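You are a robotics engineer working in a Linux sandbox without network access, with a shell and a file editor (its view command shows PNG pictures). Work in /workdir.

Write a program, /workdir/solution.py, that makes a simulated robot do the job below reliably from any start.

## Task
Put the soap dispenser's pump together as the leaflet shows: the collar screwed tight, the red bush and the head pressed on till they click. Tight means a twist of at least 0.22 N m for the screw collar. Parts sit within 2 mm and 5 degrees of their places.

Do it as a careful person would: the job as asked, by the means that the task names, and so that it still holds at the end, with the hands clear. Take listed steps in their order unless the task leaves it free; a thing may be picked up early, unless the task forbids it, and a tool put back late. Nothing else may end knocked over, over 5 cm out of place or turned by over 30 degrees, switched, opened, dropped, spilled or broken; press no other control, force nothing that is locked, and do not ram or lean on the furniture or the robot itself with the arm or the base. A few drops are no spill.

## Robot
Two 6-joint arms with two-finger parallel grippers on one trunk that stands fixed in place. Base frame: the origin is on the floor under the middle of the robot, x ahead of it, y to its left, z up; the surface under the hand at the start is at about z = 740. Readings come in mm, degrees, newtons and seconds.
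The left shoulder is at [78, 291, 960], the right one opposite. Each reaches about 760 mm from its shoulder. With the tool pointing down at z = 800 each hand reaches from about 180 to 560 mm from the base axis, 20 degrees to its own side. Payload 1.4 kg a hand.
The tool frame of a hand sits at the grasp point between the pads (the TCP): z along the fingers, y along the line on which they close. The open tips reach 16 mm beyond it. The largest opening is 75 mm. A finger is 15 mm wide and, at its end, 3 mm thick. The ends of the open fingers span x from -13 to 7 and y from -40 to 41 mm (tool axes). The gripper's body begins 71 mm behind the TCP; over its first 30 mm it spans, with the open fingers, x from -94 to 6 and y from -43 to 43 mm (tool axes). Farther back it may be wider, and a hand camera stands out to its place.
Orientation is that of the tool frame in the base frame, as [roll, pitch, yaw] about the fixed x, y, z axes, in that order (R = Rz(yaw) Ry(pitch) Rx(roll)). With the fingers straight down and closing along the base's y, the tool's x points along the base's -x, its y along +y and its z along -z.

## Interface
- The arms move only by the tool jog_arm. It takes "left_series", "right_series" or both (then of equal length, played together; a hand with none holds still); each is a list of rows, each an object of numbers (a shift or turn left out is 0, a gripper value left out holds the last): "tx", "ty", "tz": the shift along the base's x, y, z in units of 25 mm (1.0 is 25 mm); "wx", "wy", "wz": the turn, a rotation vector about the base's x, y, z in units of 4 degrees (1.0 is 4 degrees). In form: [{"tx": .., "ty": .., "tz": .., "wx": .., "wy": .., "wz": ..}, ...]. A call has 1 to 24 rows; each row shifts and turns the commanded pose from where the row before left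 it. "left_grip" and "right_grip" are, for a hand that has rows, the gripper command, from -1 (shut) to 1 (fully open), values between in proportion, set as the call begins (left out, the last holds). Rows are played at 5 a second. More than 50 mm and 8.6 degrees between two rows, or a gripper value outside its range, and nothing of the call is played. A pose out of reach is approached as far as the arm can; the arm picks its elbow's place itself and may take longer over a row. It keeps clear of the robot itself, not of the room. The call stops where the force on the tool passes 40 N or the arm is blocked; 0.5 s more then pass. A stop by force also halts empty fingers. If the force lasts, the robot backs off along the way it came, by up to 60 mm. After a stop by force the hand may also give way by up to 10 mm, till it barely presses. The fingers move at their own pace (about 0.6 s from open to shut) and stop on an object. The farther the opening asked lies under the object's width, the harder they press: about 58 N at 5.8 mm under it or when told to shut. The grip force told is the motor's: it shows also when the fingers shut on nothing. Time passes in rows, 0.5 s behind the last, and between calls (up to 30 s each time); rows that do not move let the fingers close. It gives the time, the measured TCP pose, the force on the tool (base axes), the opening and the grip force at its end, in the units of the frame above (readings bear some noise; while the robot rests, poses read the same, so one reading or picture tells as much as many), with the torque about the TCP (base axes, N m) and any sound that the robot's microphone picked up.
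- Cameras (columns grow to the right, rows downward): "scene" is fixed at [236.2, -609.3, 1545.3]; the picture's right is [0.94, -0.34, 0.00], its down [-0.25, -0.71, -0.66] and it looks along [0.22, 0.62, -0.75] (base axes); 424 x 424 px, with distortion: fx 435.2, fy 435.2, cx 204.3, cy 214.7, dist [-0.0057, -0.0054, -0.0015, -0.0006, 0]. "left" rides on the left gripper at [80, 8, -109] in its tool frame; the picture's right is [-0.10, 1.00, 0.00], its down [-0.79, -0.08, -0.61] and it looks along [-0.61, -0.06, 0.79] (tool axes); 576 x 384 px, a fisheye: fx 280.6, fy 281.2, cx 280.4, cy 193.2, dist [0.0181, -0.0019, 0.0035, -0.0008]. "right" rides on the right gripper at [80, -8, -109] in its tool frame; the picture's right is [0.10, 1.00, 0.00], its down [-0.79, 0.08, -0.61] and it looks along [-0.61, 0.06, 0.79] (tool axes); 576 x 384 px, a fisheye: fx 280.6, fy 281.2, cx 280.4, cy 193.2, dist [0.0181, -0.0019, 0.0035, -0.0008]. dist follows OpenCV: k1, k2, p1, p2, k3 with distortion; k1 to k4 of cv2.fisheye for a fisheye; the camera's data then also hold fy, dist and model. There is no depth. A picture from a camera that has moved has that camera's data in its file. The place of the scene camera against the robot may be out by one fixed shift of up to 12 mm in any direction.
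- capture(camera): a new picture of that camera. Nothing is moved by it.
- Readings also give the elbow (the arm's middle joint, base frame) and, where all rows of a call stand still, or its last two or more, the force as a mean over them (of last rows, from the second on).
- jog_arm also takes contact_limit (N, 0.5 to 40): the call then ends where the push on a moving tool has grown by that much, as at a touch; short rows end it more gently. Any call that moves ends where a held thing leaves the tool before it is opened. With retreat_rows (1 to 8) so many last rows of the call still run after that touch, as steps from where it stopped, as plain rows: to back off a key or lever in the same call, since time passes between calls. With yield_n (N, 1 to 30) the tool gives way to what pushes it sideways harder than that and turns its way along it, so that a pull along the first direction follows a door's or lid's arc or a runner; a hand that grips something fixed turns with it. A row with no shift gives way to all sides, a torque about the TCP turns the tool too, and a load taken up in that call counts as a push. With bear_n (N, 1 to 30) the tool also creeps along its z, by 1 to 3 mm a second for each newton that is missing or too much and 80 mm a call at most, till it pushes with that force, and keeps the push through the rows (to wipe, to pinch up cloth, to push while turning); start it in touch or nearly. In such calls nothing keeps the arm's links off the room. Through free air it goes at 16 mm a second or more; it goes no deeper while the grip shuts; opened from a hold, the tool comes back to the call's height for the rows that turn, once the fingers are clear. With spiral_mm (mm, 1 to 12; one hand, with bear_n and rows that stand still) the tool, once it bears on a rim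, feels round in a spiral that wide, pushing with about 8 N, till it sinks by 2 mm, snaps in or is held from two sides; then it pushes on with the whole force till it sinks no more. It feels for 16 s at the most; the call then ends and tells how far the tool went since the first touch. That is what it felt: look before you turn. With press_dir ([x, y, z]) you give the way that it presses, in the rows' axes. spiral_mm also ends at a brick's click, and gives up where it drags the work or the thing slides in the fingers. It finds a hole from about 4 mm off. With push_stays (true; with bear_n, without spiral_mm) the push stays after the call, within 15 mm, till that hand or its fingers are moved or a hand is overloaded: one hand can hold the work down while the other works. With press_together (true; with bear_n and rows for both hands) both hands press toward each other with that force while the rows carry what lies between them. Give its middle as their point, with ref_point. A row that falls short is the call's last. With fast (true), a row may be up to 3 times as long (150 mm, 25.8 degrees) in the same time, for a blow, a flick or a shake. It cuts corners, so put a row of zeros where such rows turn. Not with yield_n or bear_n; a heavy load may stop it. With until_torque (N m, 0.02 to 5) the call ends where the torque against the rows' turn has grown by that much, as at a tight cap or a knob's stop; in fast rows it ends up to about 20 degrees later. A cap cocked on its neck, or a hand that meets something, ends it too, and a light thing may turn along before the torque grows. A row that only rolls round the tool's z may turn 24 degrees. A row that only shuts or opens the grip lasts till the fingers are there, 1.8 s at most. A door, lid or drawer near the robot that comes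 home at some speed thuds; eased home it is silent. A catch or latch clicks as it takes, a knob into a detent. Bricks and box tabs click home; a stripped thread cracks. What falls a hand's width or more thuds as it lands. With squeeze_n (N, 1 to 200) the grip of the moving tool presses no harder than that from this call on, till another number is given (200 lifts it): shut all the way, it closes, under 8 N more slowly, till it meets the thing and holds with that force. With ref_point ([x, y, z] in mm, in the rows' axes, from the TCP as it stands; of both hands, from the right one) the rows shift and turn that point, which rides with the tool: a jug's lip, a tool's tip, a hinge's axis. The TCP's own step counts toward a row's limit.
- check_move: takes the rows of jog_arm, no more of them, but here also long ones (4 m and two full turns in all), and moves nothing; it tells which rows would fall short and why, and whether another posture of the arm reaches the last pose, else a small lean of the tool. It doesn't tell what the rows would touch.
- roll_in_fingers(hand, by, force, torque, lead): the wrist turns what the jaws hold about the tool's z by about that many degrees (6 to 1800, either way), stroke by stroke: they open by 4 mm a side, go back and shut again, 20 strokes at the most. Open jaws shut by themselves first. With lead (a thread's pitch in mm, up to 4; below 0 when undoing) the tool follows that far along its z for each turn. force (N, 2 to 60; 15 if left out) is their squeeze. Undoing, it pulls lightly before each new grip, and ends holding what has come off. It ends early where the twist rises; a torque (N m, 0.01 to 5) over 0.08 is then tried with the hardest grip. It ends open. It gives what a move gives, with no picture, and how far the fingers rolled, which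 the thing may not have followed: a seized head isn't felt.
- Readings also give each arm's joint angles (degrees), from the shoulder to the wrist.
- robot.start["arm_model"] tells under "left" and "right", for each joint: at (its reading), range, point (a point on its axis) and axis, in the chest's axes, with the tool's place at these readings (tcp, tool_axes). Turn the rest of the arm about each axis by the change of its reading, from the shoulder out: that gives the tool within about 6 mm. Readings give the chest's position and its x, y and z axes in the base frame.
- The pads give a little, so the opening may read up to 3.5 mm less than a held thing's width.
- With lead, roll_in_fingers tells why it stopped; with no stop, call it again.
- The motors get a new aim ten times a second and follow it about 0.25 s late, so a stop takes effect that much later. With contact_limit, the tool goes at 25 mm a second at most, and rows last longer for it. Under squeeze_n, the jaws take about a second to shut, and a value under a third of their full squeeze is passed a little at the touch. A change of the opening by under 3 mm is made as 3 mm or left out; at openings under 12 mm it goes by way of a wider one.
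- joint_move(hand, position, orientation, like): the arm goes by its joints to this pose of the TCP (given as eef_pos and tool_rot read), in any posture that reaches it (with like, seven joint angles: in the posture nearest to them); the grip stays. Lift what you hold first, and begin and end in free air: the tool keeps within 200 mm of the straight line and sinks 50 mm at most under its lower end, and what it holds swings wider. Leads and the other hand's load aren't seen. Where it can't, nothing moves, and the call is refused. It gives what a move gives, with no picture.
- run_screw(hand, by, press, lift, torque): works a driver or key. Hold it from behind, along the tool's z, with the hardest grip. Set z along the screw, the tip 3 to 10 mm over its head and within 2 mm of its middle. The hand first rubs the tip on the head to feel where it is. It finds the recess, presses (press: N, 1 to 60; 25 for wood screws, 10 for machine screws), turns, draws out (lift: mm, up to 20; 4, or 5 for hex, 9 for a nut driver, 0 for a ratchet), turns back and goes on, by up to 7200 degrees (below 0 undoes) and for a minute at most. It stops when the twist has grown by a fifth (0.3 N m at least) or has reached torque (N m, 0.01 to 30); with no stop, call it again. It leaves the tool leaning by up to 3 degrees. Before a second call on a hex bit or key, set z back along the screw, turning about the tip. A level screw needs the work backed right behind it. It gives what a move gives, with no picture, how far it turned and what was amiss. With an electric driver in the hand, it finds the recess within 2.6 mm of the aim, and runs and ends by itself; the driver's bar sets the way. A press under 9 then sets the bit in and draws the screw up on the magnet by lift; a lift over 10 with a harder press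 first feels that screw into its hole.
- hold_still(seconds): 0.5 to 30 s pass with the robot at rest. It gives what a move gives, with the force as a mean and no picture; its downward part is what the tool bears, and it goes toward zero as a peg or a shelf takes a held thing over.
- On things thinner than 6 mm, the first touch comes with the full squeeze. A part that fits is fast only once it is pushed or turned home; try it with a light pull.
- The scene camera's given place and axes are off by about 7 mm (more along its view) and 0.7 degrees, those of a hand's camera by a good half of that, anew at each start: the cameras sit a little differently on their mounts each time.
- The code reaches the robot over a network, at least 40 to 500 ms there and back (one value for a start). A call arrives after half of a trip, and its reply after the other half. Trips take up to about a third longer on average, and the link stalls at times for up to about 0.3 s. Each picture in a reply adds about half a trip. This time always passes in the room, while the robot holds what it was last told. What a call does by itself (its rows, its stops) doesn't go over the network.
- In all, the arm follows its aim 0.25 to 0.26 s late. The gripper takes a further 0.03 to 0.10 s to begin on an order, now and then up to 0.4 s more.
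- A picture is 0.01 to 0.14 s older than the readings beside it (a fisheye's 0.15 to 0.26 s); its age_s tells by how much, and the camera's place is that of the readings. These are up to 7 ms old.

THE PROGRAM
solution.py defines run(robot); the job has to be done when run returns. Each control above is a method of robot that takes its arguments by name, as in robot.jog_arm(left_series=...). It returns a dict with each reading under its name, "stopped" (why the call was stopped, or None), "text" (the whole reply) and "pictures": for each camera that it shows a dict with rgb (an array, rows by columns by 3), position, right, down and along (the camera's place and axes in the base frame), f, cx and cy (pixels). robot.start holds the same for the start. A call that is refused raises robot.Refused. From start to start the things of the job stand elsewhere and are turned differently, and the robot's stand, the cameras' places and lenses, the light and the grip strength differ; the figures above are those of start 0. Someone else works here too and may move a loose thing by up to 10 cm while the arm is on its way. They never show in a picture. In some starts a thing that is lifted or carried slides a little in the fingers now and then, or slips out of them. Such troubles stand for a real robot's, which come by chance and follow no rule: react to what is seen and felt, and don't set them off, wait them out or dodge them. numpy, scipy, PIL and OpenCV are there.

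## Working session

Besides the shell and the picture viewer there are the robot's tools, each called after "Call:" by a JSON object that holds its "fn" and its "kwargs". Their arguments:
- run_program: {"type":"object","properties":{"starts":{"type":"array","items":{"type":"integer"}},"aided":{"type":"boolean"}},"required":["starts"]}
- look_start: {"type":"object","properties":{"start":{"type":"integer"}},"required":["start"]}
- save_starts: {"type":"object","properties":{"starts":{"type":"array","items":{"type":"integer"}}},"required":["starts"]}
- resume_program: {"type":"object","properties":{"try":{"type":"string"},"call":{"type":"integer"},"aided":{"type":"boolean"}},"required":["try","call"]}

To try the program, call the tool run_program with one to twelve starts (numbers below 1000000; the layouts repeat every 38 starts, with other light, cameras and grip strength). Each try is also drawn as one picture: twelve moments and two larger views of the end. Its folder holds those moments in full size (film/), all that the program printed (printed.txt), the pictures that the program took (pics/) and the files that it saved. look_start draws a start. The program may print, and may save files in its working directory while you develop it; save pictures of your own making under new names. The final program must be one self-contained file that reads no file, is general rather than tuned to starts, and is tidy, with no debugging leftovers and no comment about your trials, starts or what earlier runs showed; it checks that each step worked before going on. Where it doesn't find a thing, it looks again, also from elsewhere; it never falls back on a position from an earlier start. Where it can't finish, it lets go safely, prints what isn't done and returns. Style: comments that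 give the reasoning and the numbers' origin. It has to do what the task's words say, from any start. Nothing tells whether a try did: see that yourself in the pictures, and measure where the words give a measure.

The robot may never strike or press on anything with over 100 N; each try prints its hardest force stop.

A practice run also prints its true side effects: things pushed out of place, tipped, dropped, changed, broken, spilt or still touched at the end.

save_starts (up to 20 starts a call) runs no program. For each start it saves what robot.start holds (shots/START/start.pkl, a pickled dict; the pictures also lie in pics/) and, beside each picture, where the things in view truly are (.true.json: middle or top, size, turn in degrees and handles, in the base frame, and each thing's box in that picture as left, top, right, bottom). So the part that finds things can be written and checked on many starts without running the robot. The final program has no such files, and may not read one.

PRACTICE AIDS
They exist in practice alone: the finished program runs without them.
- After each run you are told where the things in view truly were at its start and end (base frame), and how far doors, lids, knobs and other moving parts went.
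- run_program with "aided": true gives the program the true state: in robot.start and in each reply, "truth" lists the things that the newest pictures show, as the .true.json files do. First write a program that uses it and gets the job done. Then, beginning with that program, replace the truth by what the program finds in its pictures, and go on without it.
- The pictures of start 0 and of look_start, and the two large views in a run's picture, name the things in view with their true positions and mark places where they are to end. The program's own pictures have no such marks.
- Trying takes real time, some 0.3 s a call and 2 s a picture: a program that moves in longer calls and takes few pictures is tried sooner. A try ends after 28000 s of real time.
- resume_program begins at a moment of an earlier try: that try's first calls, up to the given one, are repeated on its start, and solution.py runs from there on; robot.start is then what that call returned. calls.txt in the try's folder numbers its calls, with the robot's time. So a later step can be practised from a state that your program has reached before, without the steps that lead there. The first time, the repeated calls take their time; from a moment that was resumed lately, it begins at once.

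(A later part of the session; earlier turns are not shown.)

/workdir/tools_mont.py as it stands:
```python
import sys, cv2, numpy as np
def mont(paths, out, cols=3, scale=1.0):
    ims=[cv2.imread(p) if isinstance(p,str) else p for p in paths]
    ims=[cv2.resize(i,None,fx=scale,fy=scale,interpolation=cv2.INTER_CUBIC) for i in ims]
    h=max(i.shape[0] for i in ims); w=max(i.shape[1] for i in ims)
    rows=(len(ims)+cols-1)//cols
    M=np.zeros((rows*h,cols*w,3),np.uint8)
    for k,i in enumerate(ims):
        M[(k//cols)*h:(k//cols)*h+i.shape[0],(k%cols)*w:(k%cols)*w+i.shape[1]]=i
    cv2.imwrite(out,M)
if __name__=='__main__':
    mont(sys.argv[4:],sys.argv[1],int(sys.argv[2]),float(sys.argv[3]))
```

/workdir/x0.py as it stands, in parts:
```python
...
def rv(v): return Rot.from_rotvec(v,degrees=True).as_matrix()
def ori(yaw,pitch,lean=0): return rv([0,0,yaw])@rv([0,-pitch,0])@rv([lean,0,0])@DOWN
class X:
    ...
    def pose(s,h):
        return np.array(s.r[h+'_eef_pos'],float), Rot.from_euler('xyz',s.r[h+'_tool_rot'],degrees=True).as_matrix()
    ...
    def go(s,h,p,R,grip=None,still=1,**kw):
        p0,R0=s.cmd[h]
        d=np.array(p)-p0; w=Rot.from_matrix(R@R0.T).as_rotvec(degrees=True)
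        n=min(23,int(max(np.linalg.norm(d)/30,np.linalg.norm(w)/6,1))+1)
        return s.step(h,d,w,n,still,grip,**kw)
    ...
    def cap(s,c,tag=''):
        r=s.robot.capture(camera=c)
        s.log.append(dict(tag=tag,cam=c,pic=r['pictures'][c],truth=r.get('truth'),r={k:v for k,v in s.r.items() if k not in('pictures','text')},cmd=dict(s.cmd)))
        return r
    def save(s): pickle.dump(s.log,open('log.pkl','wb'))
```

Call:
{"fn": "run_program", "kwargs": {"starts": [4], "aided": true}}

```text
start 4: the program ran to its end; ended at 62 s after 57 calls; force stops 0; side effects: none; picture: runs/005_start4/film.png
truly, at the start (base frame, mm): soap dispenser middle [516.0, -29.0, 811.0], turned 96.0 degrees; seal ring middle [569.0, -213.0, 745.0], turned 28.0 degrees; pump barrel middle [554.0, 174.0, 780.0], turned 119.0 degrees; dip tube middle [448.0, -413.0, 789.0], turned -83.0 degrees; valve ball middle [354.0, 80.0, 746.0], turned 103.0 degrees; pump spring middle [379.0, -86.0, 758.0], turned -132.0 degrees; pump piston middle [441.0, -350.0, 785.0], turned -83.0 degrees; guide bush middle [436.0, 31.0, 747.0], turned 68.0 degrees; screw collar middle [559.0, -126.0, 751.0], turned -116.0 degrees; pump head middle [478.0, 106.0, 765.0], turned 52.0 degrees; drying board middle [434.0, -286.0, 777.0], turned -83.0 degrees; drying board middle [436.0, 173.0, 771.0], turned -88.0 degrees
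truly, at the end (base frame, mm): soap dispenser middle [516.0, -29.0, 811.0], turned 96.0 degrees; seal ring middle [569.0, -213.0, 745.0], turned 28.0 degrees; pump barrel middle [554.0, 174.0, 780.0], turned 119.0 degrees; dip tube middle [448.0, -413.0, 789.0], turned -83.0 degrees; valve ball middle [354.0, 80.0, 746.0], turned 103.0 degrees; pump spring middle [379.0, -86.0, 758.0], turned -132.0 degrees; pump piston middle [441.0, -350.0, 785.0], turned -83.0 degrees; guide bush middle [436.0, 31.0, 747.0], turned 68.0 degrees; screw collar middle [559.0, -126.0, 751.0], turned -116.0 degrees; pump head middle [478.0, 106.0, 765.0], turned 52.0 degrees; drying board middle [434.0, -286.0, 777.0], turned -83.0 degrees; leaflet middle [734.0, -112.0, 873.0], turned -85.0 degrees; drying board middle [436.0, 173.0, 771.0], turned -88.0 degrees
[-0.3  0.4 -0.4] F [2.0, 1.5, 0.7] q [27.0, 23.3, 0.0, 91.5, 41.2, 84.8, -11.5] w 75.1
ax2 1 right t 47.8 pos [440.  -98.7 917.1] err [ 0.   1.3 -4.9] rot err [-0.3  0.4 -0.4] F [0.3, 0.2, -1.0] q [27.0, 23.3, 0.0, 91.5, 41.3, 84.8, -11.5] w 75.1
ax2 1 right t 48.7 pos [440.  -98.7 917.2] err [ 0.   1.3 -5.8] rot err [-0.3  0.4 -0.4] F [-0.3, 1.9, -0.2] q [27.0, 23.3, 0.0, 91.5, 41.3, 84.8, -11.5] w 75.1
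ax2 1 right t 49.7 pos [439.3 -98.7 917.2] err [-0.7  1.3 -6.8] rot err [-0.4  0.6 -0.3] F [-0.2, 0.5, -0.7] q [27.1, 23.2, 0.0, 91.5, 41.5, 84.8, -11.5] w 75.1
ax2 1 right t 50.6 pos [439.  -98.7 917.7] err [-1.   1.3 -7.3] rot err [-0.4  0.7 -0.3] F [-1.1, -0.7, -1.7] q [27.1, 23.3, 0.0, 91.3, 41.7, 84.8, -11.5] w 75.1
ax2 1 right t 51.6 pos [438.5 -98.9 918.3] err [-1.5  1.1 -7.7] rot err [-0.4  0.7 -0.3] F [-3.4, -1.5, -1.8] q [27.1, 23.2, 0.0, 91.3, 41.9, 84.8, -11.5] w 75.1
ax2 1 right t 52.5 pos [438.9 -99.8 918.4] err [-1.1  0.2 -8.6] rot err [-0.4  0.7 -0.4] F [-0.9, 0.6, -1.3] q [27.0, 23.2, 0.0, 91.3, 42.0, 84.7, -11.6] w 75.1
ax2 1 right t 53.5 pos [439.  -99.4 920.7] err [-1.   0.6 -7.3] rot err [-0.4  0.7 -0.3] F [-0.2, 0.2, -2.0] q [27.0, 23.2, 0.0, 90.8, 42.4, 84.8, -11.6] w 75.1
ax2 -1 right t 54.6 pos [439.1 -99.5 921.1] err [-0.9  0.5 -5.9] rot err [-0.4  0.7 -0.3] F [0.8, 0.4, -0.8] q [27.0, 23.1, 0.0, 90.8, 42.4, 84.7, -11.6] w 75.1
ax2 -1 right t 55.6 pos [439.2 -99.6 920.9] err [-0.8  0.4 -5.1] rot err [-0.4  0.7 -0.4] F [1.9, 2.8, 2.0] q [27.0, 23.1, 0.0, 90.9, 42.4, 84.7, -11.6] w 75.1
ax2 -1 right t 56.5 pos [439.2 -99.5 921. ] err [-0.8  0.5 -4. ] rot err [-0.4  0.7 -0.4] F [-0.2, -0.9, -0.9] q [27.0, 23.1, 0.0, 90.8, 42.4, 84.7, -11.6] w 75.1
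ax2 -1 right t 57.5 pos [439.2 -99.3 921.2] err [-0.8  0.7 -2.8] rot err [-0.4  0.6 -0.3] F [1.3, 1.3, -0.3] q [27.0, 23.1, 0.0, 90.9, 42.3, 84.8, -11.6] w 75.1
ax2 -1 right t 58.5 pos [439.4 -99.1 921.1] err [-0.6  0.9 -1.9] rot err [-0.4  0.5 -0.3] F [2.5, 0.8, 0.9] q [27.1, 23.1, 0.0, 90.9, 42.3, 84.8, -11.6] w 75.1
ax2 -1 right t 59.4 pos [440.1 -99.5 920.7] err [ 0.1  0.5 -1.3] rot err [-0.4  0.5 -0.3] F [2.1, 1.3, 0.4] q [27.0, 23.1, 0.0, 91.0, 42.1, 84.7, -11.6] w 75.1
ax2 -1 right t 60.4 pos [439.7 -99.9 918.6] err [-0.3  0.1 -2.4] rot err [-0.4  0.5 -0.3] F [4.8, 1.6, 0.7] q [26.9, 23.1, 0.0, 91.5, 41.6, 84.7, -11.6] w 75.1
ax2 -1 right t 61.4 pos [440.1 -99.6 918.4] err [ 0.1  0.4 -1.6] rot err [-0.3  0.4 -0.3] F [2.2, 0.9, 0.2] q [26.9, 23.1, 0.0, 91.5, 41.4, 84.7, -11.6] w 75.1
```

```bash
cd /workdir; head -40 runs/005_start4/printed.txt | sed 's/ right//; s/ w 75.*//; s/rot err/r/' | cut -c1-170; python3 - <<'E'
import cv2,glob
from tools_mont import mont
ims=[cv2.rotate(cv2.imread(p),cv2.ROTATE_180) for p in sorted(glob.glob('runs/005_start4/pics/*right.png'))[1:]]
mont([i[60:,170:420] for i in ims],'tmp/m.png',3,2.6)
E
```

```text
 t 3.1 pos [ 596.3 -197.7  984.1] err [-3.7  2.3  4.1] r [ 0.3 -0.   0. ] F [2.2, 1.3, 1.7] q [12.0, 42.7, 0.0, 49.0, 53.8, 96.6, 10.0]
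 t 5.2 pos [ 654.1 -237.2  922.5] err [-0.9  2.8  7.5] r [-0.1 -0.4 -0.3] F [-0.1, 0.4, 1.5] q [6.7, 59.5, 0.0, 32.9, 52.5, 94.1, 5.7]
 t 7.4 pos [ 662.4 -237.7  891.6] err [ 2.4  2.3 11.6] r [-0.  -0.9 -0.2] F [0.4, 0.3, 0.9] q [6.6, 60.5, 0.0, 38.2, 45.6, 94.0, 5.5]
 t 9.5 pos [ 650.  -239.   841.5] err [ 0.   1.  -8.5] r [-0.2  1.  -0.2] F [6.0, 1.2, -0.8] q [6.6, 58.8, 0.0, 52.2, 35.3, 94.0, 5.5]
 t 12.1 pos [ 562.1 -198.7  974.9] err [ 2.1  1.3 -5.1] r [0.2 0.  0.4] F [2.0, 1.1, -0.5] q [12.7, 32.1, 0.0, 68.5, 45.0, 96.8, 10.3]
 t 14.8 pos [ 442.6 -101.1  916.4] err [ 2.6 -1.1 -3.6] r [-0.5  0.3 -0.7] F [2.9, 0.9, 0.0] q [26.7, 23.6, 0.0, 91.2, 41.3, 85.0, -11.6]
ax0 1 t 15.8 pos [ 442.6 -101.2  916.3] err [ 1.6 -1.2 -3.7] r [-0.5  0.3 -0.7] F [1.9, 1.4, 1.0] q [26.7, 23.6, 0.0, 91.2, 41.3, 85.0, -11.6]
ax0 1 t 16.7 pos [ 442.6 -101.1  916.3] err [ 0.6 -1.1 -3.7] r [-0.5  0.3 -0.7] F [0.0, 0.5, -0.7] q [26.7, 23.6, 0.0, 91.1, 41.3, 85.0, -11.6]
ax0 1 t 17.7 pos [ 442.6 -101.   916.4] err [-0.4 -1.  -3.6] r [-0.5  0.3 -0.7] F [0.1, 0.4, -0.1] q [26.7, 23.6, 0.0, 91.1, 41.3, 85.0, -11.6]
ax0 1 t 18.7 pos [ 442.8 -101.3  916.4] err [-1.2 -1.3 -3.6] r [-0.5  0.3 -0.7] F [-0.1, 0.0, -1.0] q [26.7, 23.6, 0.0, 91.1, 41.3, 85.0, -11.6]
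ax0 1 t 19.7 pos [ 444.2 -101.4  917.6] err [-0.8 -1.4 -2.4] r [-0.5  0.1 -0.6] F [-2.2, -1.9, -1.3] q [26.6, 23.6, 0.0, 90.9, 41.4, 85.0, -11.7]
ax0 1 t 20.6 pos [ 444.6 -101.2  918.1] err [-1.4 -1.2 -1.9] r [-0.5  0.1 -0.6] F [-2.1, 0.0, -1.9] q [26.6, 23.7, 0.0, 90.8, 41.4, 85.0, -11.7]
ax0 1 t 21.6 pos [ 445.9 -100.4  920.2] err [-1.1 -0.4  0.2] r [-0.1 -0.1 -0.5] F [-2.2, -1.1, -1.1] q [26.5, 23.7, 0.0, 90.4, 41.5, 84.8, -11.9]
ax0 1 t 22.6 pos [447.8 -99.7 922.7] err [-0.2  0.3  2.7] r [-0.  -0.4 -0.4] F [-3.0, -2.4, -0.7] q [26.5, 23.7, 0.0, 89.9, 41.6, 84.7, -11.9]
ax0 -1 t 23.6 pos [447.8 -99.5 922.9] err [0.8 0.5 2.9] r [-0.  -0.5 -0.5] F [-0.5, 1.2, 0.4] q [26.5, 23.7, 0.0, 89.9, 41.6, 84.7, -11.9]
ax0 -1 t 24.6 pos [447.6 -99.3 922.8] err [1.6 0.7 2.8] r [-0.  -0.4 -0.4] F [0.0, 0.0, -0.4] q [26.6, 23.7, 0.0, 89.9, 41.6, 84.8, -11.9]
ax0 -1 t 25.5 pos [447.4 -99.  922.6] err [2.4 1.  2.6] r [-0.  -0.4 -0.4] F [0.9, -0.1, 0.7] q [26.6, 23.7, 0.0, 89.9, 41.6, 84.8, -11.9]
ax0 -1 t 26.4 pos [446.6 -99.9 921.6] err [2.6 0.1 1.6] r [-0.1 -0.3 -0.4] F [4.2, 2.1, 1.1] q [26.6, 23.6, 0.0, 90.1, 41.6, 84.7, -11.9]
ax0 -1 t 27.4 pos [444.7 -99.4 919.9] err [ 1.7  0.6 -0.1] r [-0.2 -0.  -0.3] F [1.5, 0.8, 0.3] q [26.7, 23.6, 0.0, 90.4, 41.6, 84.8, -11.9]
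ax0 -1 t 28.4 pos [ 442.9 -100.5  917.6] err [ 0.9 -0.5 -2.4] r [-0.4  0.3 -0.2] F [3.8, 0.4, -0.3] q [26.7, 23.6, 0.0, 90.9, 41.5, 84.8, -11.9]
ax0 -1 t 29.3 pos [ 442.4 -100.6  917.3] err [ 1.4 -0.6 -2.7] r [-0.5  0.4 -0.2] F [3.2, 1.8, 1.1] q [26.7, 23.6, 0.0, 91.1, 41.5, 84.8, -11.9]
ax0 -1 t 30.3 pos [ 440.8 -101.1  916.7] err [ 0.8 -1.1 -3.3] r [-0.5  0.5 -0.2] F [6.6, 1.9, 0.2] q [26.8, 23.3, 0.0, 91.5, 41.4, 84.8, -11.9]
ax1 1 t 31.3 pos [ 440.6 -101.1  916.4] err [ 0.6 -2.1 -3.6] r [-0.5  0.5 -0.2] F [1.4, 0.7, 0.3] q [26.8, 23.3, 0.0, 91.5, 41.4, 84.8, -11.9]
ax1 1 t 32.3 pos [440.2 -99.9 916.7] err [ 0.2 -1.9 -3.3] r [-0.5  0.5 -0.2] F [1.5, -0.2, -0.8] q [26.9, 23.3, 0.0, 91.5, 41.4, 84.8, -11.8]
ax1 1 t 33.2 pos [440.2 -99.8 916.7] err [ 0.2 -2.8 -3.3] r [-0.5  0.5 -0.1] F [0.4, 0.3, 0.3] q [26.9, 23.3, 0.0, 91.5, 41.4, 84.8, -11.8]
ax1 1 t 34.2 pos [439.4 -98.7 916.9] err [-0.6 -2.7 -3.1] r [-0.4  0.5 -0.1] F [-0.4, -0.1, -0.4] q [27.1, 23.3, 0.0, 91.5, 41.4, 84.8, -11.7]
ax1 1 t 35.1 pos [439.2 -98.2 916.8] err [-0.8 -3.2 -3.2] r [-0.4  0.5 -0.1] F [-0.9, -1.2, -0.2] q [27.2, 23.3, 0.0, 91.5, 41.4, 84.8, -11.6]
ax1 1 t 36.1 pos [438.8 -96.4 917.2] err [-1.2 -2.4 -2.8] r [-0.3  0.5 -0.1] F [-1.4, -2.2, -0.9] q [27.4, 23.3, 0.0, 91.4, 41.4, 84.8, -11.4]
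ax1 1 t 37.1 pos [438.9 -94.3 918.3] err [-1.1 -1.3 -1.7] r [-0.2  0.4  0. ] F [-2.7, -1.6, -0.9] q [27.6, 23.3, 0.0, 91.2, 41.4, 84.8, -11.2]
ax1 1 t 38.0 pos [438.9 -93.1 918.9] err [-1.1 -1.1 -1.1] r [-0.1  0.2  0. ] F [-2.0, -2.1, -1.3] q [27.8, 23.3, 0.0, 91.0, 41.4, 84.8, -11.1]
ax1 -1 t 39.0 pos [439.2 -93.4 919.1] err [-0.8 -0.4 -0.9] r [-0.1  0.2 -0.1] F [-0.2, -1.4, -0.6] q [27.7, 23.3, 0.0, 91.1, 41.4, 84.8, -11.1]
ax1 -1 t 40.0 pos [439.3 -93.6 919.1] err [-0.7  0.4 -0.9] r [-0.1  0.2 -0.1] F [0.2, -0.8, -0.3] q [27.7, 23.3, 0.0, 91.0, 41.4, 84.8, -11.1]
ax1 -1 t 41.0 pos [439.8 -93.9 919. ] err [-0.2  1.1 -1. ] r [-0.1  0.2 -0.2] F [-0.1, -0.3, 0.5] q [27.6, 23.3, 0.0, 91.0, 41.4, 84.8, -11.1]
ax1 -1 t 42.0 pos [440.  -94.4 919.1] err [ 0.   1.6 -0.9] r [-0.1  0.2 -0.2] F [2.8, 2.8, 0.0] q [27.5, 23.3, 0.0, 91.1, 41.4, 84.8, -11.2]
ax1 -1 t 43.0 pos [440.  -95.1 919.1] err [ 0.   1.9 -0.9] r [-0.1  0.2 -0.2] F [0.7, 0.6, 0.4] q [27.5, 23.3, 0.0, 91.0, 41.4, 84.8, -11.2]
ax1 -1 t 44.0 pos [439.4 -95.6 918.3] err [-0.6  2.4 -1.7] r [-0.2  0.4 -0.3] F [1.6, 2.0, 0.2] q [27.4, 23.3, 0.0, 91.3, 41.3, 84.8, -11.2]
ax1 -1 t 44.9 pos [439.8 -97.4 917. ] err [-0.2  1.6 -3. ] r [-0.3  0.4 -0.3] F [3.0, 1.6, 0.8] q [27.2, 23.3, 0.0, 91.5, 41.2, 84.7, -11.4]
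ax1 -1 t 45.9 pos [439.8 -97.5 917.1] err [-0.2  2.5 -2.9] r [-0.3  0.4 -0.3] F [1.9, 1.4, 0.9] q [27.2, 23.3, 0.0, 91.5, 41.2, 84.8, -11.4]
ax2 1 t 46.9 pos [440.2 -98.7 917.2] err [ 0.2  1.3 -3.8] r [-0.3  0.4 -0.4] F [2.0, 1.5, 0.7] q [27.0, 23.3, 0.0, 91.5, 41.2, 84.8, -11.5]
ax2 1 t 47.8 pos [440.  -98.7 917.1] err [ 0.   1.3 -4.9] r [-0.3  0.4 -0.4] F [0.3, 0.2, -1.0] q [27.0, 23.3, 0.0, 91.5, 41.3, 84.8, -11.5]
```

View /workdir/tmp/m.png

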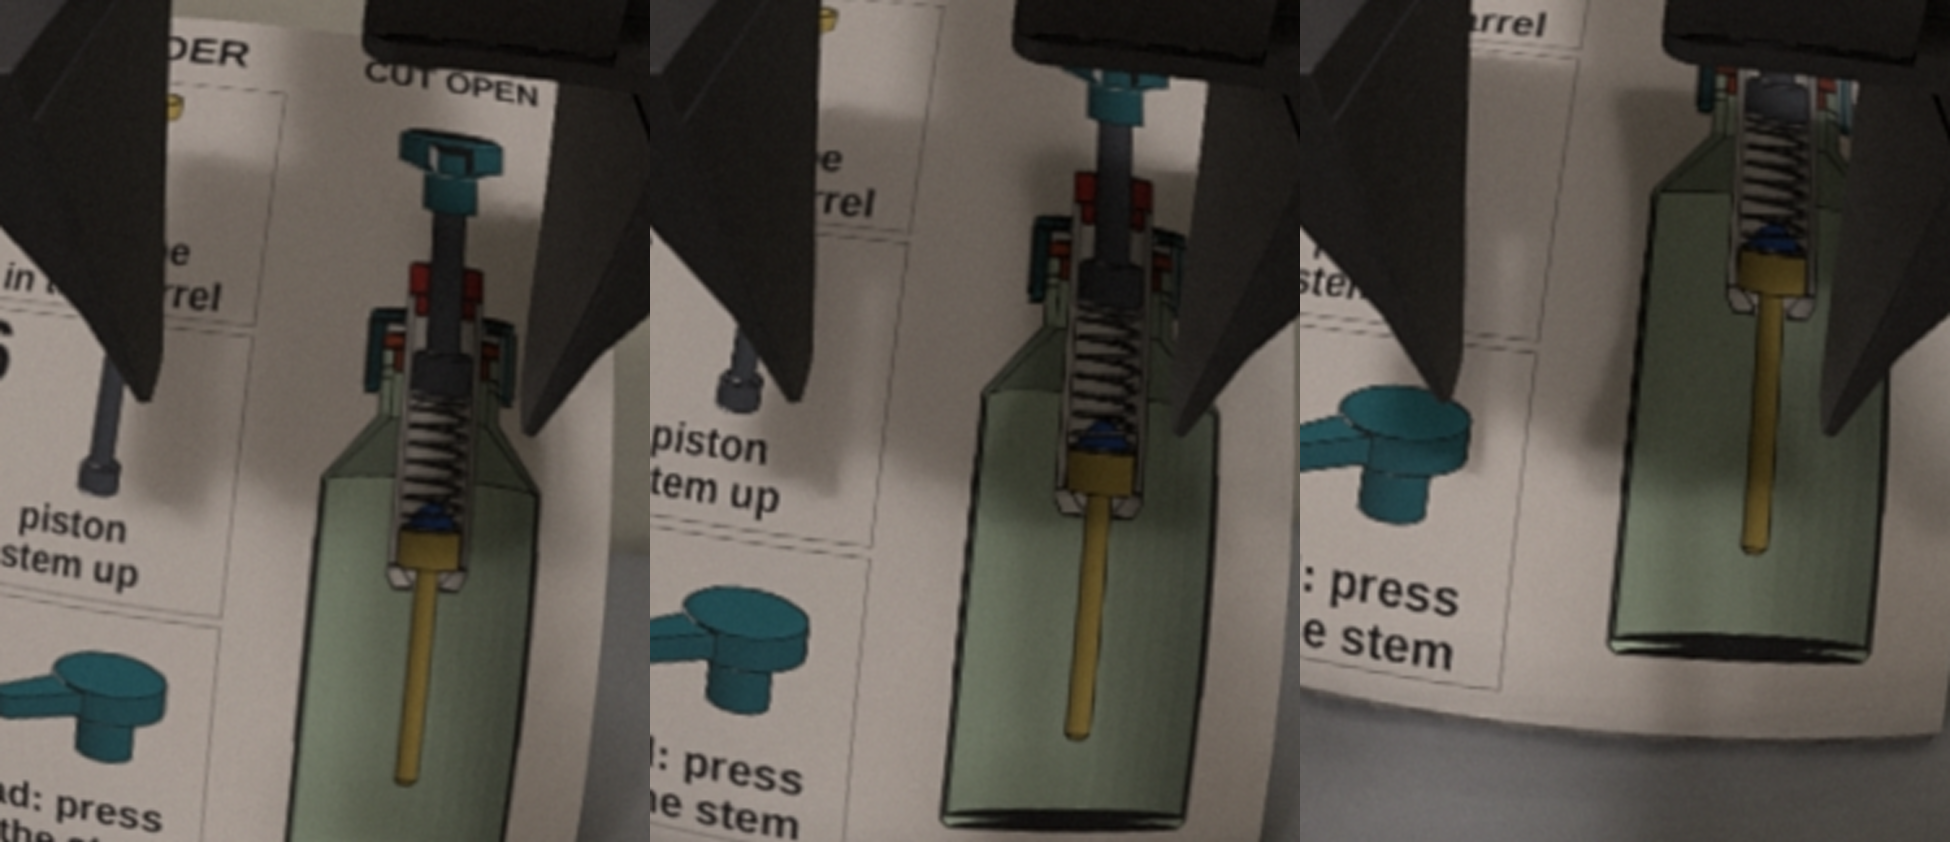

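```bash
cd /workdir; python3 - <<'E'
import pickle, numpy as np
for s in (0,1,2,5):
    d=pickle.load(open(f'shots/{s}/start.pkl','rb'))
    print(d['chest position'],d['chest axes'])
    for h in ('left','right'):
        m=d['arm_model'][h]; P=np.array(m['point']); A=np.array(m['axis']); T=np.array(m['tool_axes']); q=m['at']
        W=P[5]+A[5]*((P[6]-P[5])@A[5])
        print(h,P[0],'sh',np.linalg.norm((P[1]-P[0])[:2]).round(2),P[1][2],'L1',np.linalg.norm(P[3]-P[1]).round(2),'L2',np.linalg.norm(P[4]-P[3]).round(2),'L3',np.linalg.norm(W-P[4]).round(2),'tcp',(T@(np.array(m['tcp'])-W)).round(2),
          'off',(q[1]+q[3]-np.degrees(np.arctan2(np.linalg.norm((P[4]-P[3])[:2]),(P[4]-P[3])[2]))).round(2), 'dpos',(np.array(d[h+'_eef_pos'])-m['tcp']-d['chest position']).round(1))
    for c in ('left','right'):
        p=d['pictures'][c]
        from scipy.spatial.transform import Rotation as Rot
        R=Rot.from_euler('xyz',d[c+'_tool_rot'],degrees=True).as_matrix()
        print('  cam',c,(R.T@(p['position']-d[c+'_eef_pos'])).round(1),(R.T@p['right']).round(3),(R.T@p['along']).round(3),p['f'],p['fy'],p['cx'],p['cy'],p['dist'])
E
```

```text
[0.2, -0.1, 960.0] [[1.0, -0.0002, 0.0], [0.0002, 1.0, 0.0], [0.0, 0.0, 1.0]]
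left [ 60.  300.  -40.9] sh 20.0 0.0 L1 264.01 L2 252.25 L3 73.92 tcp [ 43.97  -0.   166.3 ] off 13.74 dpos [-0.1  0.1  0.1]
right [  60.  -300.   -40.9] sh 20.04 0.0 L1 263.96 L2 252.19 L3 73.92 tcp [4.4070e+01 1.0000e-02 1.6634e+02] off 13.76 dpos [-0.1 -0.2 -0.1]
  cam left [  80.3    6.2 -108.8] [-0.096  0.995 -0.002] [-0.61  -0.057  0.79 ] 280.6 281.2 280.4 193.2 [ 0.0181 -0.0019  0.0035 -0.0008]
  cam right [  80.8   -8.1 -110.9] [ 0.098  0.995 -0.002] [-0.609  0.061  0.79 ] 280.6 281.2 280.4 193.2 [ 0.0181 -0.0019  0.0035 -0.0008]
[0.0, -0.1, 960.0] [[1.0, -0.0002, 0.0], [0.0002, 1.0, 0.0], [0.0, 0.0, 1.0]]
left [ 60.  300.  -40.9] sh 20.04 0.0 L1 264.02 L2 252.24 L3 74.09 tcp [ 4.3980e+01 -5.0000e-02  1.6621e+02] off 13.76 dpos [0.1 0.1 0. ]
right [  60.  -300.   -40.9] sh 20.04 0.0 L1 264.0 L2 252.31 L3 74.03 tcp [4.404e+01 5.000e-02 1.663e+02] off 13.75 dpos [0.1 0.  0. ]
  cam left [  80.     6.8 -108.1] [-0.096  0.995 -0.003] [-0.611 -0.056  0.79 ] 280.6 281.2 280.4 193.2 [ 0.0181 -0.0019  0.0035 -0.0008]
  cam right [  80.2   -8.4 -110.7] [ 0.098  0.995 -0.002] [-0.61   0.062  0.79 ] 280.6 281.2 280.4 193.2 [ 0.0181 -0.0019  0.0035 -0.0008]
[-0.0, 0.1, 959.8] [[1.0, -0.0002, 0.0], [0.0002, 1.0, 0.0], [0.0, 0.0, 1.0]]
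left [ 60.  300.  -40.9] sh 20.0 0.0 L1 264.02 L2 252.23 L3 74.01 tcp [4.3920e+01 1.0000e-02 1.6629e+02] off 13.75 dpos [ 0.  -0.1  0.2]
right [  60.  -300.   -40.9] sh 19.95 0.0 L1 263.97 L2 252.22 L3 73.97 tcp [4.4000e+01 3.0000e-02 1.6632e+02] off 13.77 dpos [ 0.  -0.1  0.5]
  cam left [  79.7    8.4 -108.9] [-0.096  0.995  0.   ] [-0.61  -0.059  0.79 ] 280.6 281.2 280.4 193.2 [ 0.0181 -0.0019  0.0035 -0.0008]
  cam right [  79.7   -7.8 -110.4] [0.099 0.995 0.001] [-0.61  0.06  0.79] 280.6 281.2 280.4 193.2 [ 0.0181 -0.0019  0.0035 -0.0008]
[-0.0, 0.0, 960.0] [[1.0, -0.0002, 0.0], [0.0002, 1.0, 0.0], [0.0, 0.0, 1.0]]
left [ 60.  300.  -40.9] sh 20.03 0.0 L1 264.05 L2 252.22 L3 74.08 tcp [ 4.3950e+01 -6.0000e-02  1.6624e+02] off 13.76 dpos [ 0.  -0.1  0.1]
right [  60.  -300.   -40.9] sh 20.0 0.0 L1 264.04 L2 252.23 L3 74.01 tcp [ 4.3970e+01 -9.0000e-02  1.6624e+02] off 13.74 dpos [ 0.   0.  -0.2]
  cam left [  80.9    7.7 -108.8] [-0.099  0.995 -0.001] [-0.608 -0.06   0.792] 280.6 281.2 280.4 193.2 [ 0.0181 -0.0019  0.0035 -0.0008]
  cam right [  80.6   -7.6 -110.7] [ 0.096  0.995 -0.001] [-0.609  0.059  0.791] 280.6 281.2 280.4 193.2 [ 0.0181 -0.0019  0.0035 -0.0008]
```

```bash
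cd /workdir; cat >> x0.py <<'E'
def Rx(a): return rv([a,0,0])
def Ry(a): return rv([0,a,0])
def Rz(a): return rv([0,0,a])
BASE={'left':np.array([60.,300,960]),'right':np.array([60.,-300,960])}
def fk(h,q):
    R1=Rz(q[0]); p=BASE[h]+R1@[20,0,0]+R1@Ry(q[1])@[0,0,264]+R1@Ry(q[1]+q[2]-13.76)@[0,0,252.24]
    Rb=R1@Ry(q[1]+q[2]+q[3]); W=p+Rb@[0,0,74]
    R=Rb@Rx(q[4])@Rz(q[5])
    return W+R@[44,0,166.3],R
def ik(h,p,R):
    W=p-R@[44,0,166.3]-BASE[h]
    q0=np.degrees(np.arctan2(W[1],W[0])); M=Rz(-q0)@R
    b=np.degrees(np.arctan2(M[0,2],M[2,2]))%360; q4=-np.degrees(np.arcsin(M[1,2])); q5=np.degrees(np.arctan2(M[1,0],M[1,1]))
    r=np.hypot(W[0],W[1])-20-74*np.sin(np.radians(b)); z=W[2]-74*np.cos(np.radians(b))
    c=(r*r+z*z-264**2-252.24**2)/(2*264*252.24)
    if c>1: return None
    e=np.arccos(c); q1=np.degrees(np.arctan2(r,z)-np.arctan2(252.24*np.sin(e),264+252.24*np.cos(e))); q2=np.degrees(e)+13.76
    return np.array([q0,q1,q2,b-q1-q2,q4,q5])
def qread(h,r):
    a=r[h+'_joint angles']; s=1 if h=='right' else -1
    return np.array([s*a[0],a[1],a[3],a[4],s*(a[5]-90),s*a[6]])
E
python3 - <<'E'
from x0 import *
L=pickle.load(open('runs/005_start4/log.pkl','rb'))
for l in L[:2]:
    for h in ('left','right'):
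        r=l['r']; p=np.array(r[h+'_eef_pos']); R=Rot.from_euler('xyz',r[h+'_tool_rot'],degrees=True).as_matrix()
        print(ik(h,p,R).round(2),qread(h,r),(fk(h,qread(h,r))[0]-p).round(2))
E
cat x0.py > solution.py; cat >> solution.py <<'E'
def run(robot):
    x=X(robot)
    T={t['name']:np.array(t['centre']) for t in robot.start['truth']}
    def look(h,name,dz,pitch,dyaw=0,back=0):
        c=T[name]; b=BASE[h]; yaw=np.degrees(np.arctan2(c[1]-b[1],c[0]-b[0]))+dyaw
        R=ori(yaw,pitch); p=c+[0,0,dz]-back*Rz(yaw)@[1,0,0]
        if ik(h,p,R) is None: print('no ik',name); return
        p0,R0=x.cmd[h]
        x.go(h,[p0[0],p0[1],930],R0); x.go(h,[p[0],p[1],930],R); x.go(h,p,R,still=2); x.cap(h,name)
    x.go('left',[250,300,1000],ori(0,0))
    h='right'
    look(h,'dip tube',30,30); look(h,'dip tube',60,0); look(h,'pump piston',30,30,15); look(h,'pump piston',60,0)
    look(h,'seal ring',35,33); look(h,'screw collar',35,33,-10); look(h,'pump spring',30,30); look(h,'pump spring',45,-15)
    x.go(h,[400,-100,950],ori(30,30)); x.go(h,[460,-70,900],ori(30,45),still=2); x.cap(h,'bottle')
    x.go(h,[400,-100,950],ori(30,30))
    x.go(h,[380,-250,900],ori(20,15),still=2)
    q=ik(h,*x.cmd[h]); rec=[]
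    for j in range(6):
        seq=[0.15]*14+[-0.15]*20+[0.15]*6
        if j>=3: seq=[0.3]*8+[-0.3]*12+[0.3]*4
        for d in seq:
            q[j]+=d; p,R=fk(h,q); x.go(h,p,R,still=0)
            rec.append(np.r_[j,q,ik(h,*x.pose(h))])
    np.save('joint.npy',rec)
    x.go(h,[250,-300,1000],ori(0,0))
    h='left'
    look(h,'valve ball',35,20); look(h,'guide bush',38,25,-25); look(h,'guide bush',45,-10,-25); look(h,'pump head',45,25); look(h,'pump barrel',35,30); 
    x.save()
E
```

```text
[-41.34  11.56  84.3   83.84  -0.26 -41.14] [-41.3  11.5  84.3  83.8  -0.3 -41.1] [0.28 0.19 0.26]
[ 6.77 59.52 32.78 52.51  4.13  5.69] [ 6.7 59.5 32.9 52.5  4.1  5.7] [-0.24 -0.62 -0.51]
[-41.34  11.56  84.3   83.84  -0.26 -41.14] [-41.3  11.5  84.3  83.8  -0.3 -41.1] [0.28 0.19 0.26]
[ 6.6  60.45 38.31 45.54  3.98  5.52] [ 6.6 60.5 38.2 45.6  4.   5.5] [ 0.06 -0.04  0.04]
```

Call:
{"fn": "run_program", "kwargs": {"starts": [4], "aided": true}}

```text
start 4: the program ran to its end; ended at 315 s after 247 calls; force stops 0; side effects: none; picture: runs/006_start4/film.png
truly, at the start (base frame, mm): soap dispenser middle [516.0, -29.0, 811.0], turned 96.0 degrees; seal ring middle [569.0, -213.0, 745.0], turned 28.0 degrees; pump barrel middle [554.0, 174.0, 780.0], turned 119.0 degrees; dip tube middle [448.0, -413.0, 789.0], turned -83.0 degrees; valve ball middle [354.0, 80.0, 746.0], turned 103.0 degrees; pump spring middle [379.0, -86.0, 758.0], turned -132.0 degrees; pump piston middle [441.0, -350.0, 785.0], turned -83.0 degrees; guide bush middle [436.0, 31.0, 747.0], turned 68.0 degrees; screw collar middle [559.0, -126.0, 751.0], turned -116.0 degrees; pump head middle [478.0, 106.0, 765.0], turned 52.0 degrees; drying board middle [434.0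, -286.0, 777.0], turned -83.0 degrees; drying board middle [436.0, 173.0, 771.0], turned -88.0 degrees
truly, at the end (base frame, mm): soap dispenser middle [516.0, -29.0, 811.0], turned 96.0 degrees; seal ring middle [569.0, -213.0, 745.0], turned 28.0 degrees; pump barrel middle [554.0, 174.0, 780.0], turned 119.0 degrees; dip tube middle [448.0, -413.0, 789.0], turned -83.0 degrees; valve ball middle [354.0, 80.0, 746.0], turned 103.0 degrees; pump spring middle [379.0, -86.0, 758.0], turned -132.0 degrees; pump piston middle [441.0, -350.0, 785.0], turned -83.0 degrees; guide bush middle [436.0, 31.0, 747.0], turned 68.0 degrees; screw collar middle [559.0, -126.0, 751.0], turned -116.0 degrees; pump head middle [478.0, 106.0, 765.0], turned 52.0 degrees; drying board middle [436.0, 173.0, 771.0], turned -88.0 degrees; drying board middle [434.0, -286.0, 777.0], turned -83.0 degrees; leaflet middle [734.0, -112.0, 873.0], turned -85.0 degrees
no ik guide bush
```

```bash
cd /workdir; python3 -c "import matplotlib" ; cat > tools_plot.py <<'E'
import numpy as np, cv2
COL=[(200,0,0),(0,0,220),(0,150,0),(0,140,200),(150,0,150),(90,90,90)]
def plot(series,w=600,h=300,title='',dots=False):
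    im=np.full((h,w,3),255,np.uint8)
    xs=np.concatenate([np.asarray(s[0],float) for s in series]); ys=np.concatenate([np.asarray(s[1],float) for s in series])
    x0,x1,y0,y1=xs.min(),xs.max()+1e-9,ys.min(),ys.max()+1e-9
    for k,(x,y) in enumerate(series):
        P=np.c_[40+(np.asarray(x)-x0)/(x1-x0)*(w-50),h-20-(np.asarray(y)-y0)/(y1-y0)*(h-40)].astype(np.int32)
        if not dots: cv2.polylines(im,[P],False,COL[k%6],1,cv2.LINE_AA)
        for p in P: cv2.circle(im,tuple(int(v) for v in p),2,COL[k%6],-1)
    f=cv2.FONT_HERSHEY_SIMPLEX
    for t,p in ((f'{y1:.2f}',(0,22)),(f'{y0:.2f}',(0,h-20)),(f'{x0:.1f}',(40,h-4)),(f'{x1:.1f}',(w-50,h-4)),(title,(80,14))): cv2.putText(im,t,p,f,0.42,(0,0,0),1,cv2.LINE_AA)
    return im
E
python3 - <<'E'
import numpy as np,pickle,cv2
from tools_plot import plot
from tools_mont import mont
A=np.load('runs/006_start4/joint.npy'); ims=[]
for j in range(6):
    B=A[A[:,0]==j]; n=np.arange(len(B))
    ims.append(plot([(n,B[:,1+j]),(n,B[:,7+j])],title=f'joint {j}'))
mont(ims,'tmp/j.png',3)
L=pickle.load(open('runs/006_start4/log.pkl','rb'))
ims=[]
for l in L:
    im=cv2.rotate(l['pic']['rgb'][:,:,::-1].copy(),cv2.ROTATE_180)
    ims.append(im[130:384,190:410]); print(l['tag'],end=', ')
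mont(ims,'tmp/m.png',5,1.8)
E
```

```text
dip tube, dip tube, pump piston, pump piston, seal ring, screw collar, pump spring, pump spring, bottle, valve ball, guide bush, pump head, pump barrel, Traceback (most recent call last):
  File "<string>", line 1, in <module>
    import matplotlib
ModuleNotFoundError: No module named 'matplotlib'
```

View /workdir/tmp/j.png

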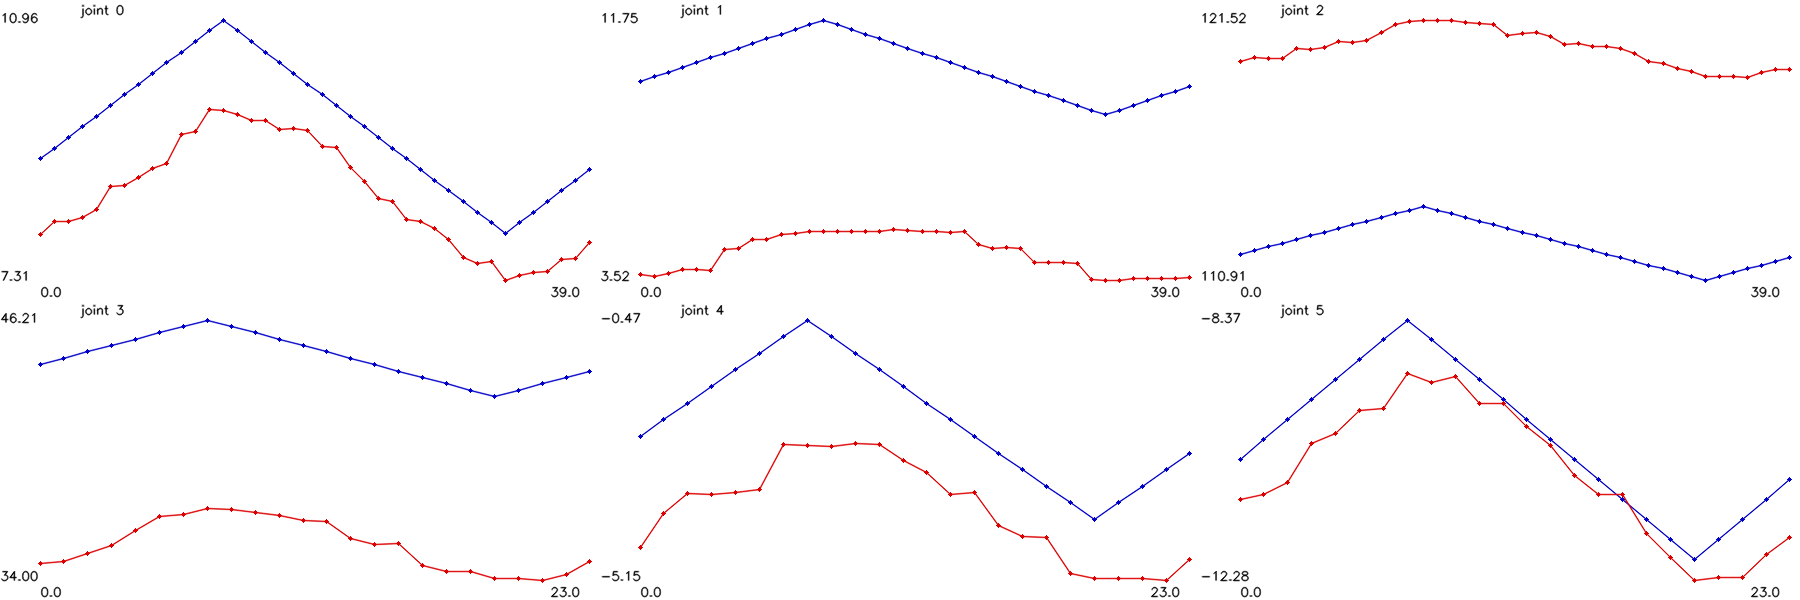

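View /workdir/tmp/m.png

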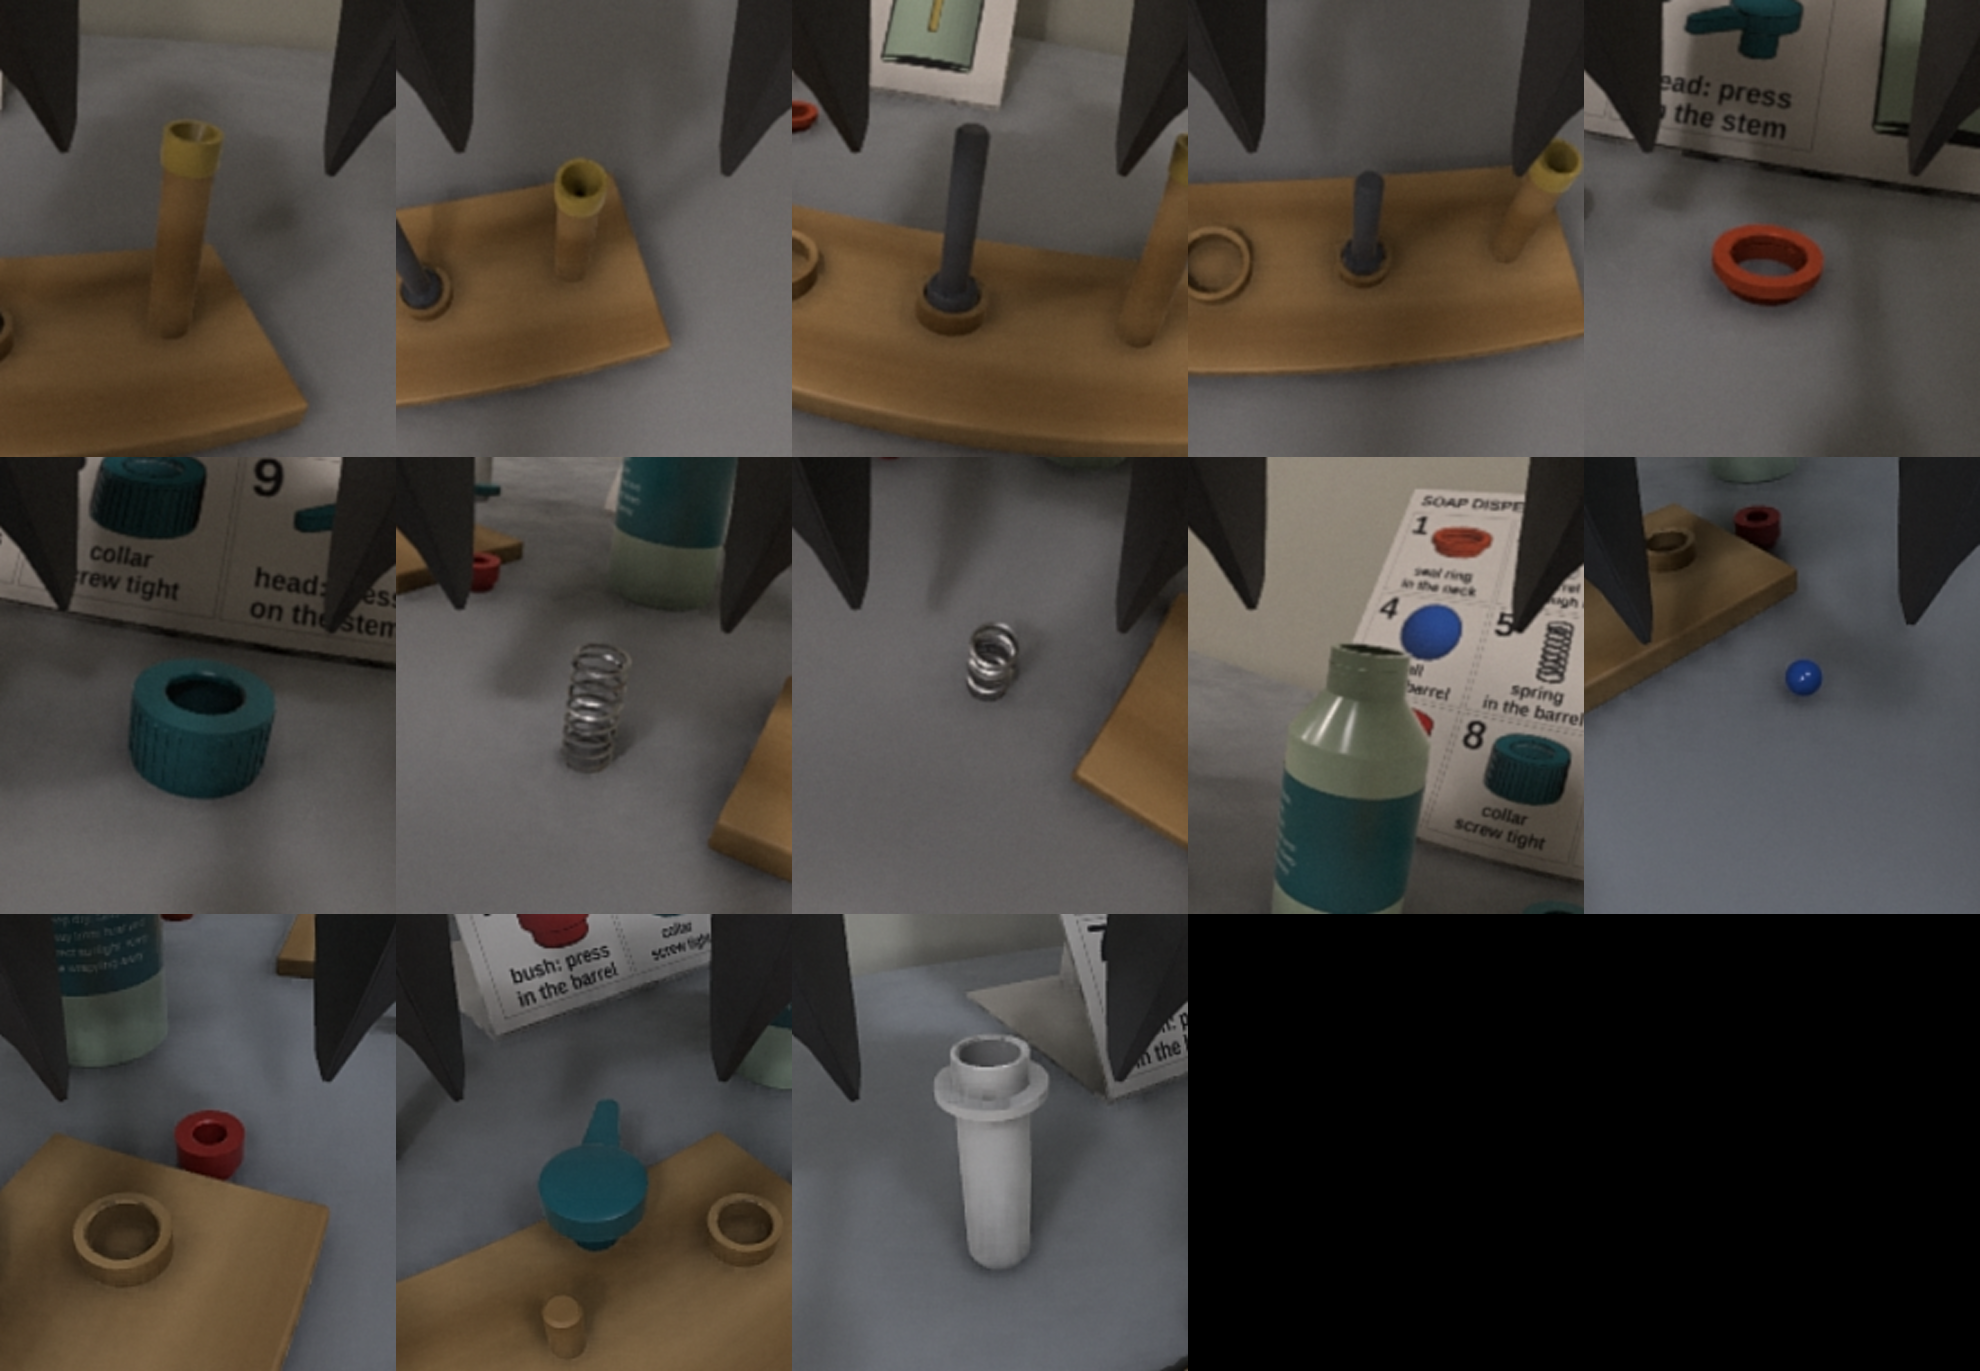

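```bash
cd /workdir; python3 - <<'E'
from x0 import *
L=pickle.load(open('runs/006_start4/log.pkl','rb'))
for l in L:
    h=l['cam']; r=l['r']; p=np.array(r[h+'_eef_pos']); R=Rot.from_euler('xyz',r[h+'_tool_rot'],degrees=True).as_matrix()
    print(l['tag'],l['cmd'][h][0].round(0),(p-l['cmd'][h][0]).round(1),Rot.from_matrix(R@l['cmd'][h][1].T).as_rotvec(degrees=True).round(1),(qread(h,r)-ik(h,*l['cmd'][h])).round(1))
E
```

```text
dip tube [ 448. -413.  819.] [ 2.1 -1.   5.6] [-0.1 -0.4 -0.3] [ 0.  -0.5 -0.6  0.7  0.2  0.3]
dip tube [ 448. -413.  849.] [ 2.4 -1.3  5.4] [-0.5 -0.8 -0.2] [ 0.  -0.6 -0.3 -0.   0.3  0.2]
pump piston [ 441. -350.  815.] [ 2.5 -2.3  3.9] [-0.3 -0.5 -0.6] [-0.2 -0.4 -0.3  0.1  0.4  0.3]
pump piston [ 441. -350.  845.] [ 0.7 -1.9  5.4] [ 0.1 -0.9  0.1] [-0.3 -1.   0.4 -0.2 -0.2 -0.4]
seal ring [ 569. -213.  780.] [ 3.9 -1.4  7. ] [ 0.6 -0.4 -0.2] [-0.4 -0.4 -0.8  0.8 -0.5  0.1]
screw collar [ 559. -126.  786.] [2.4 1.7 6.5] [ 0.3 -0.6  0.4] [-0.  -0.5 -0.4  0.3 -0.3 -0.3]
pump spring [379. -86. 788.] [2.3 2.4 3.3] [ 0.1 -0.4 -0.2] [ 0.2 -0.2 -0.6  0.4  0.3  0.3]
pump spring [379. -86. 803.] [0.6 0.2 4.7] [ 4.2 -6.7  0.1] [  0.1  -9.3  13.6 -12.1   0.3   0.1]
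bottle [460. -70. 900.] [-1.  -2.7  4.8] [ 4.  -6.5 -0.1] [ -0.4  -3.7   8.9 -12.8  -0.4  -0. ]
valve ball [354.  80. 781.] [ 2.3 -1.5  3.1] [-0.8 -0.4  0.4] [ 0.1 -0.4  0.  -0.3  0.3 -0.3]
guide bush [436.  31. 785.] [ 2.6 -3.8  4.8] [-0.3 -0.8  0.1] [-0.3 -0.2 -0.6  0.1 -0.3 -0.4]
pump head [478. 106. 810.] [ 1.3 -2.7  6.8] [-0.2 -0.6 -0.6] [-0.2 -0.7 -0.4  0.5  0.1  0.3]
pump barrel [554. 174. 815.] [ 2.1 -0.6  9.3] [ 0.  -0.6 -0.4] [ 0.  -0.9 -0.6  0.8 -0.   0.4]
```

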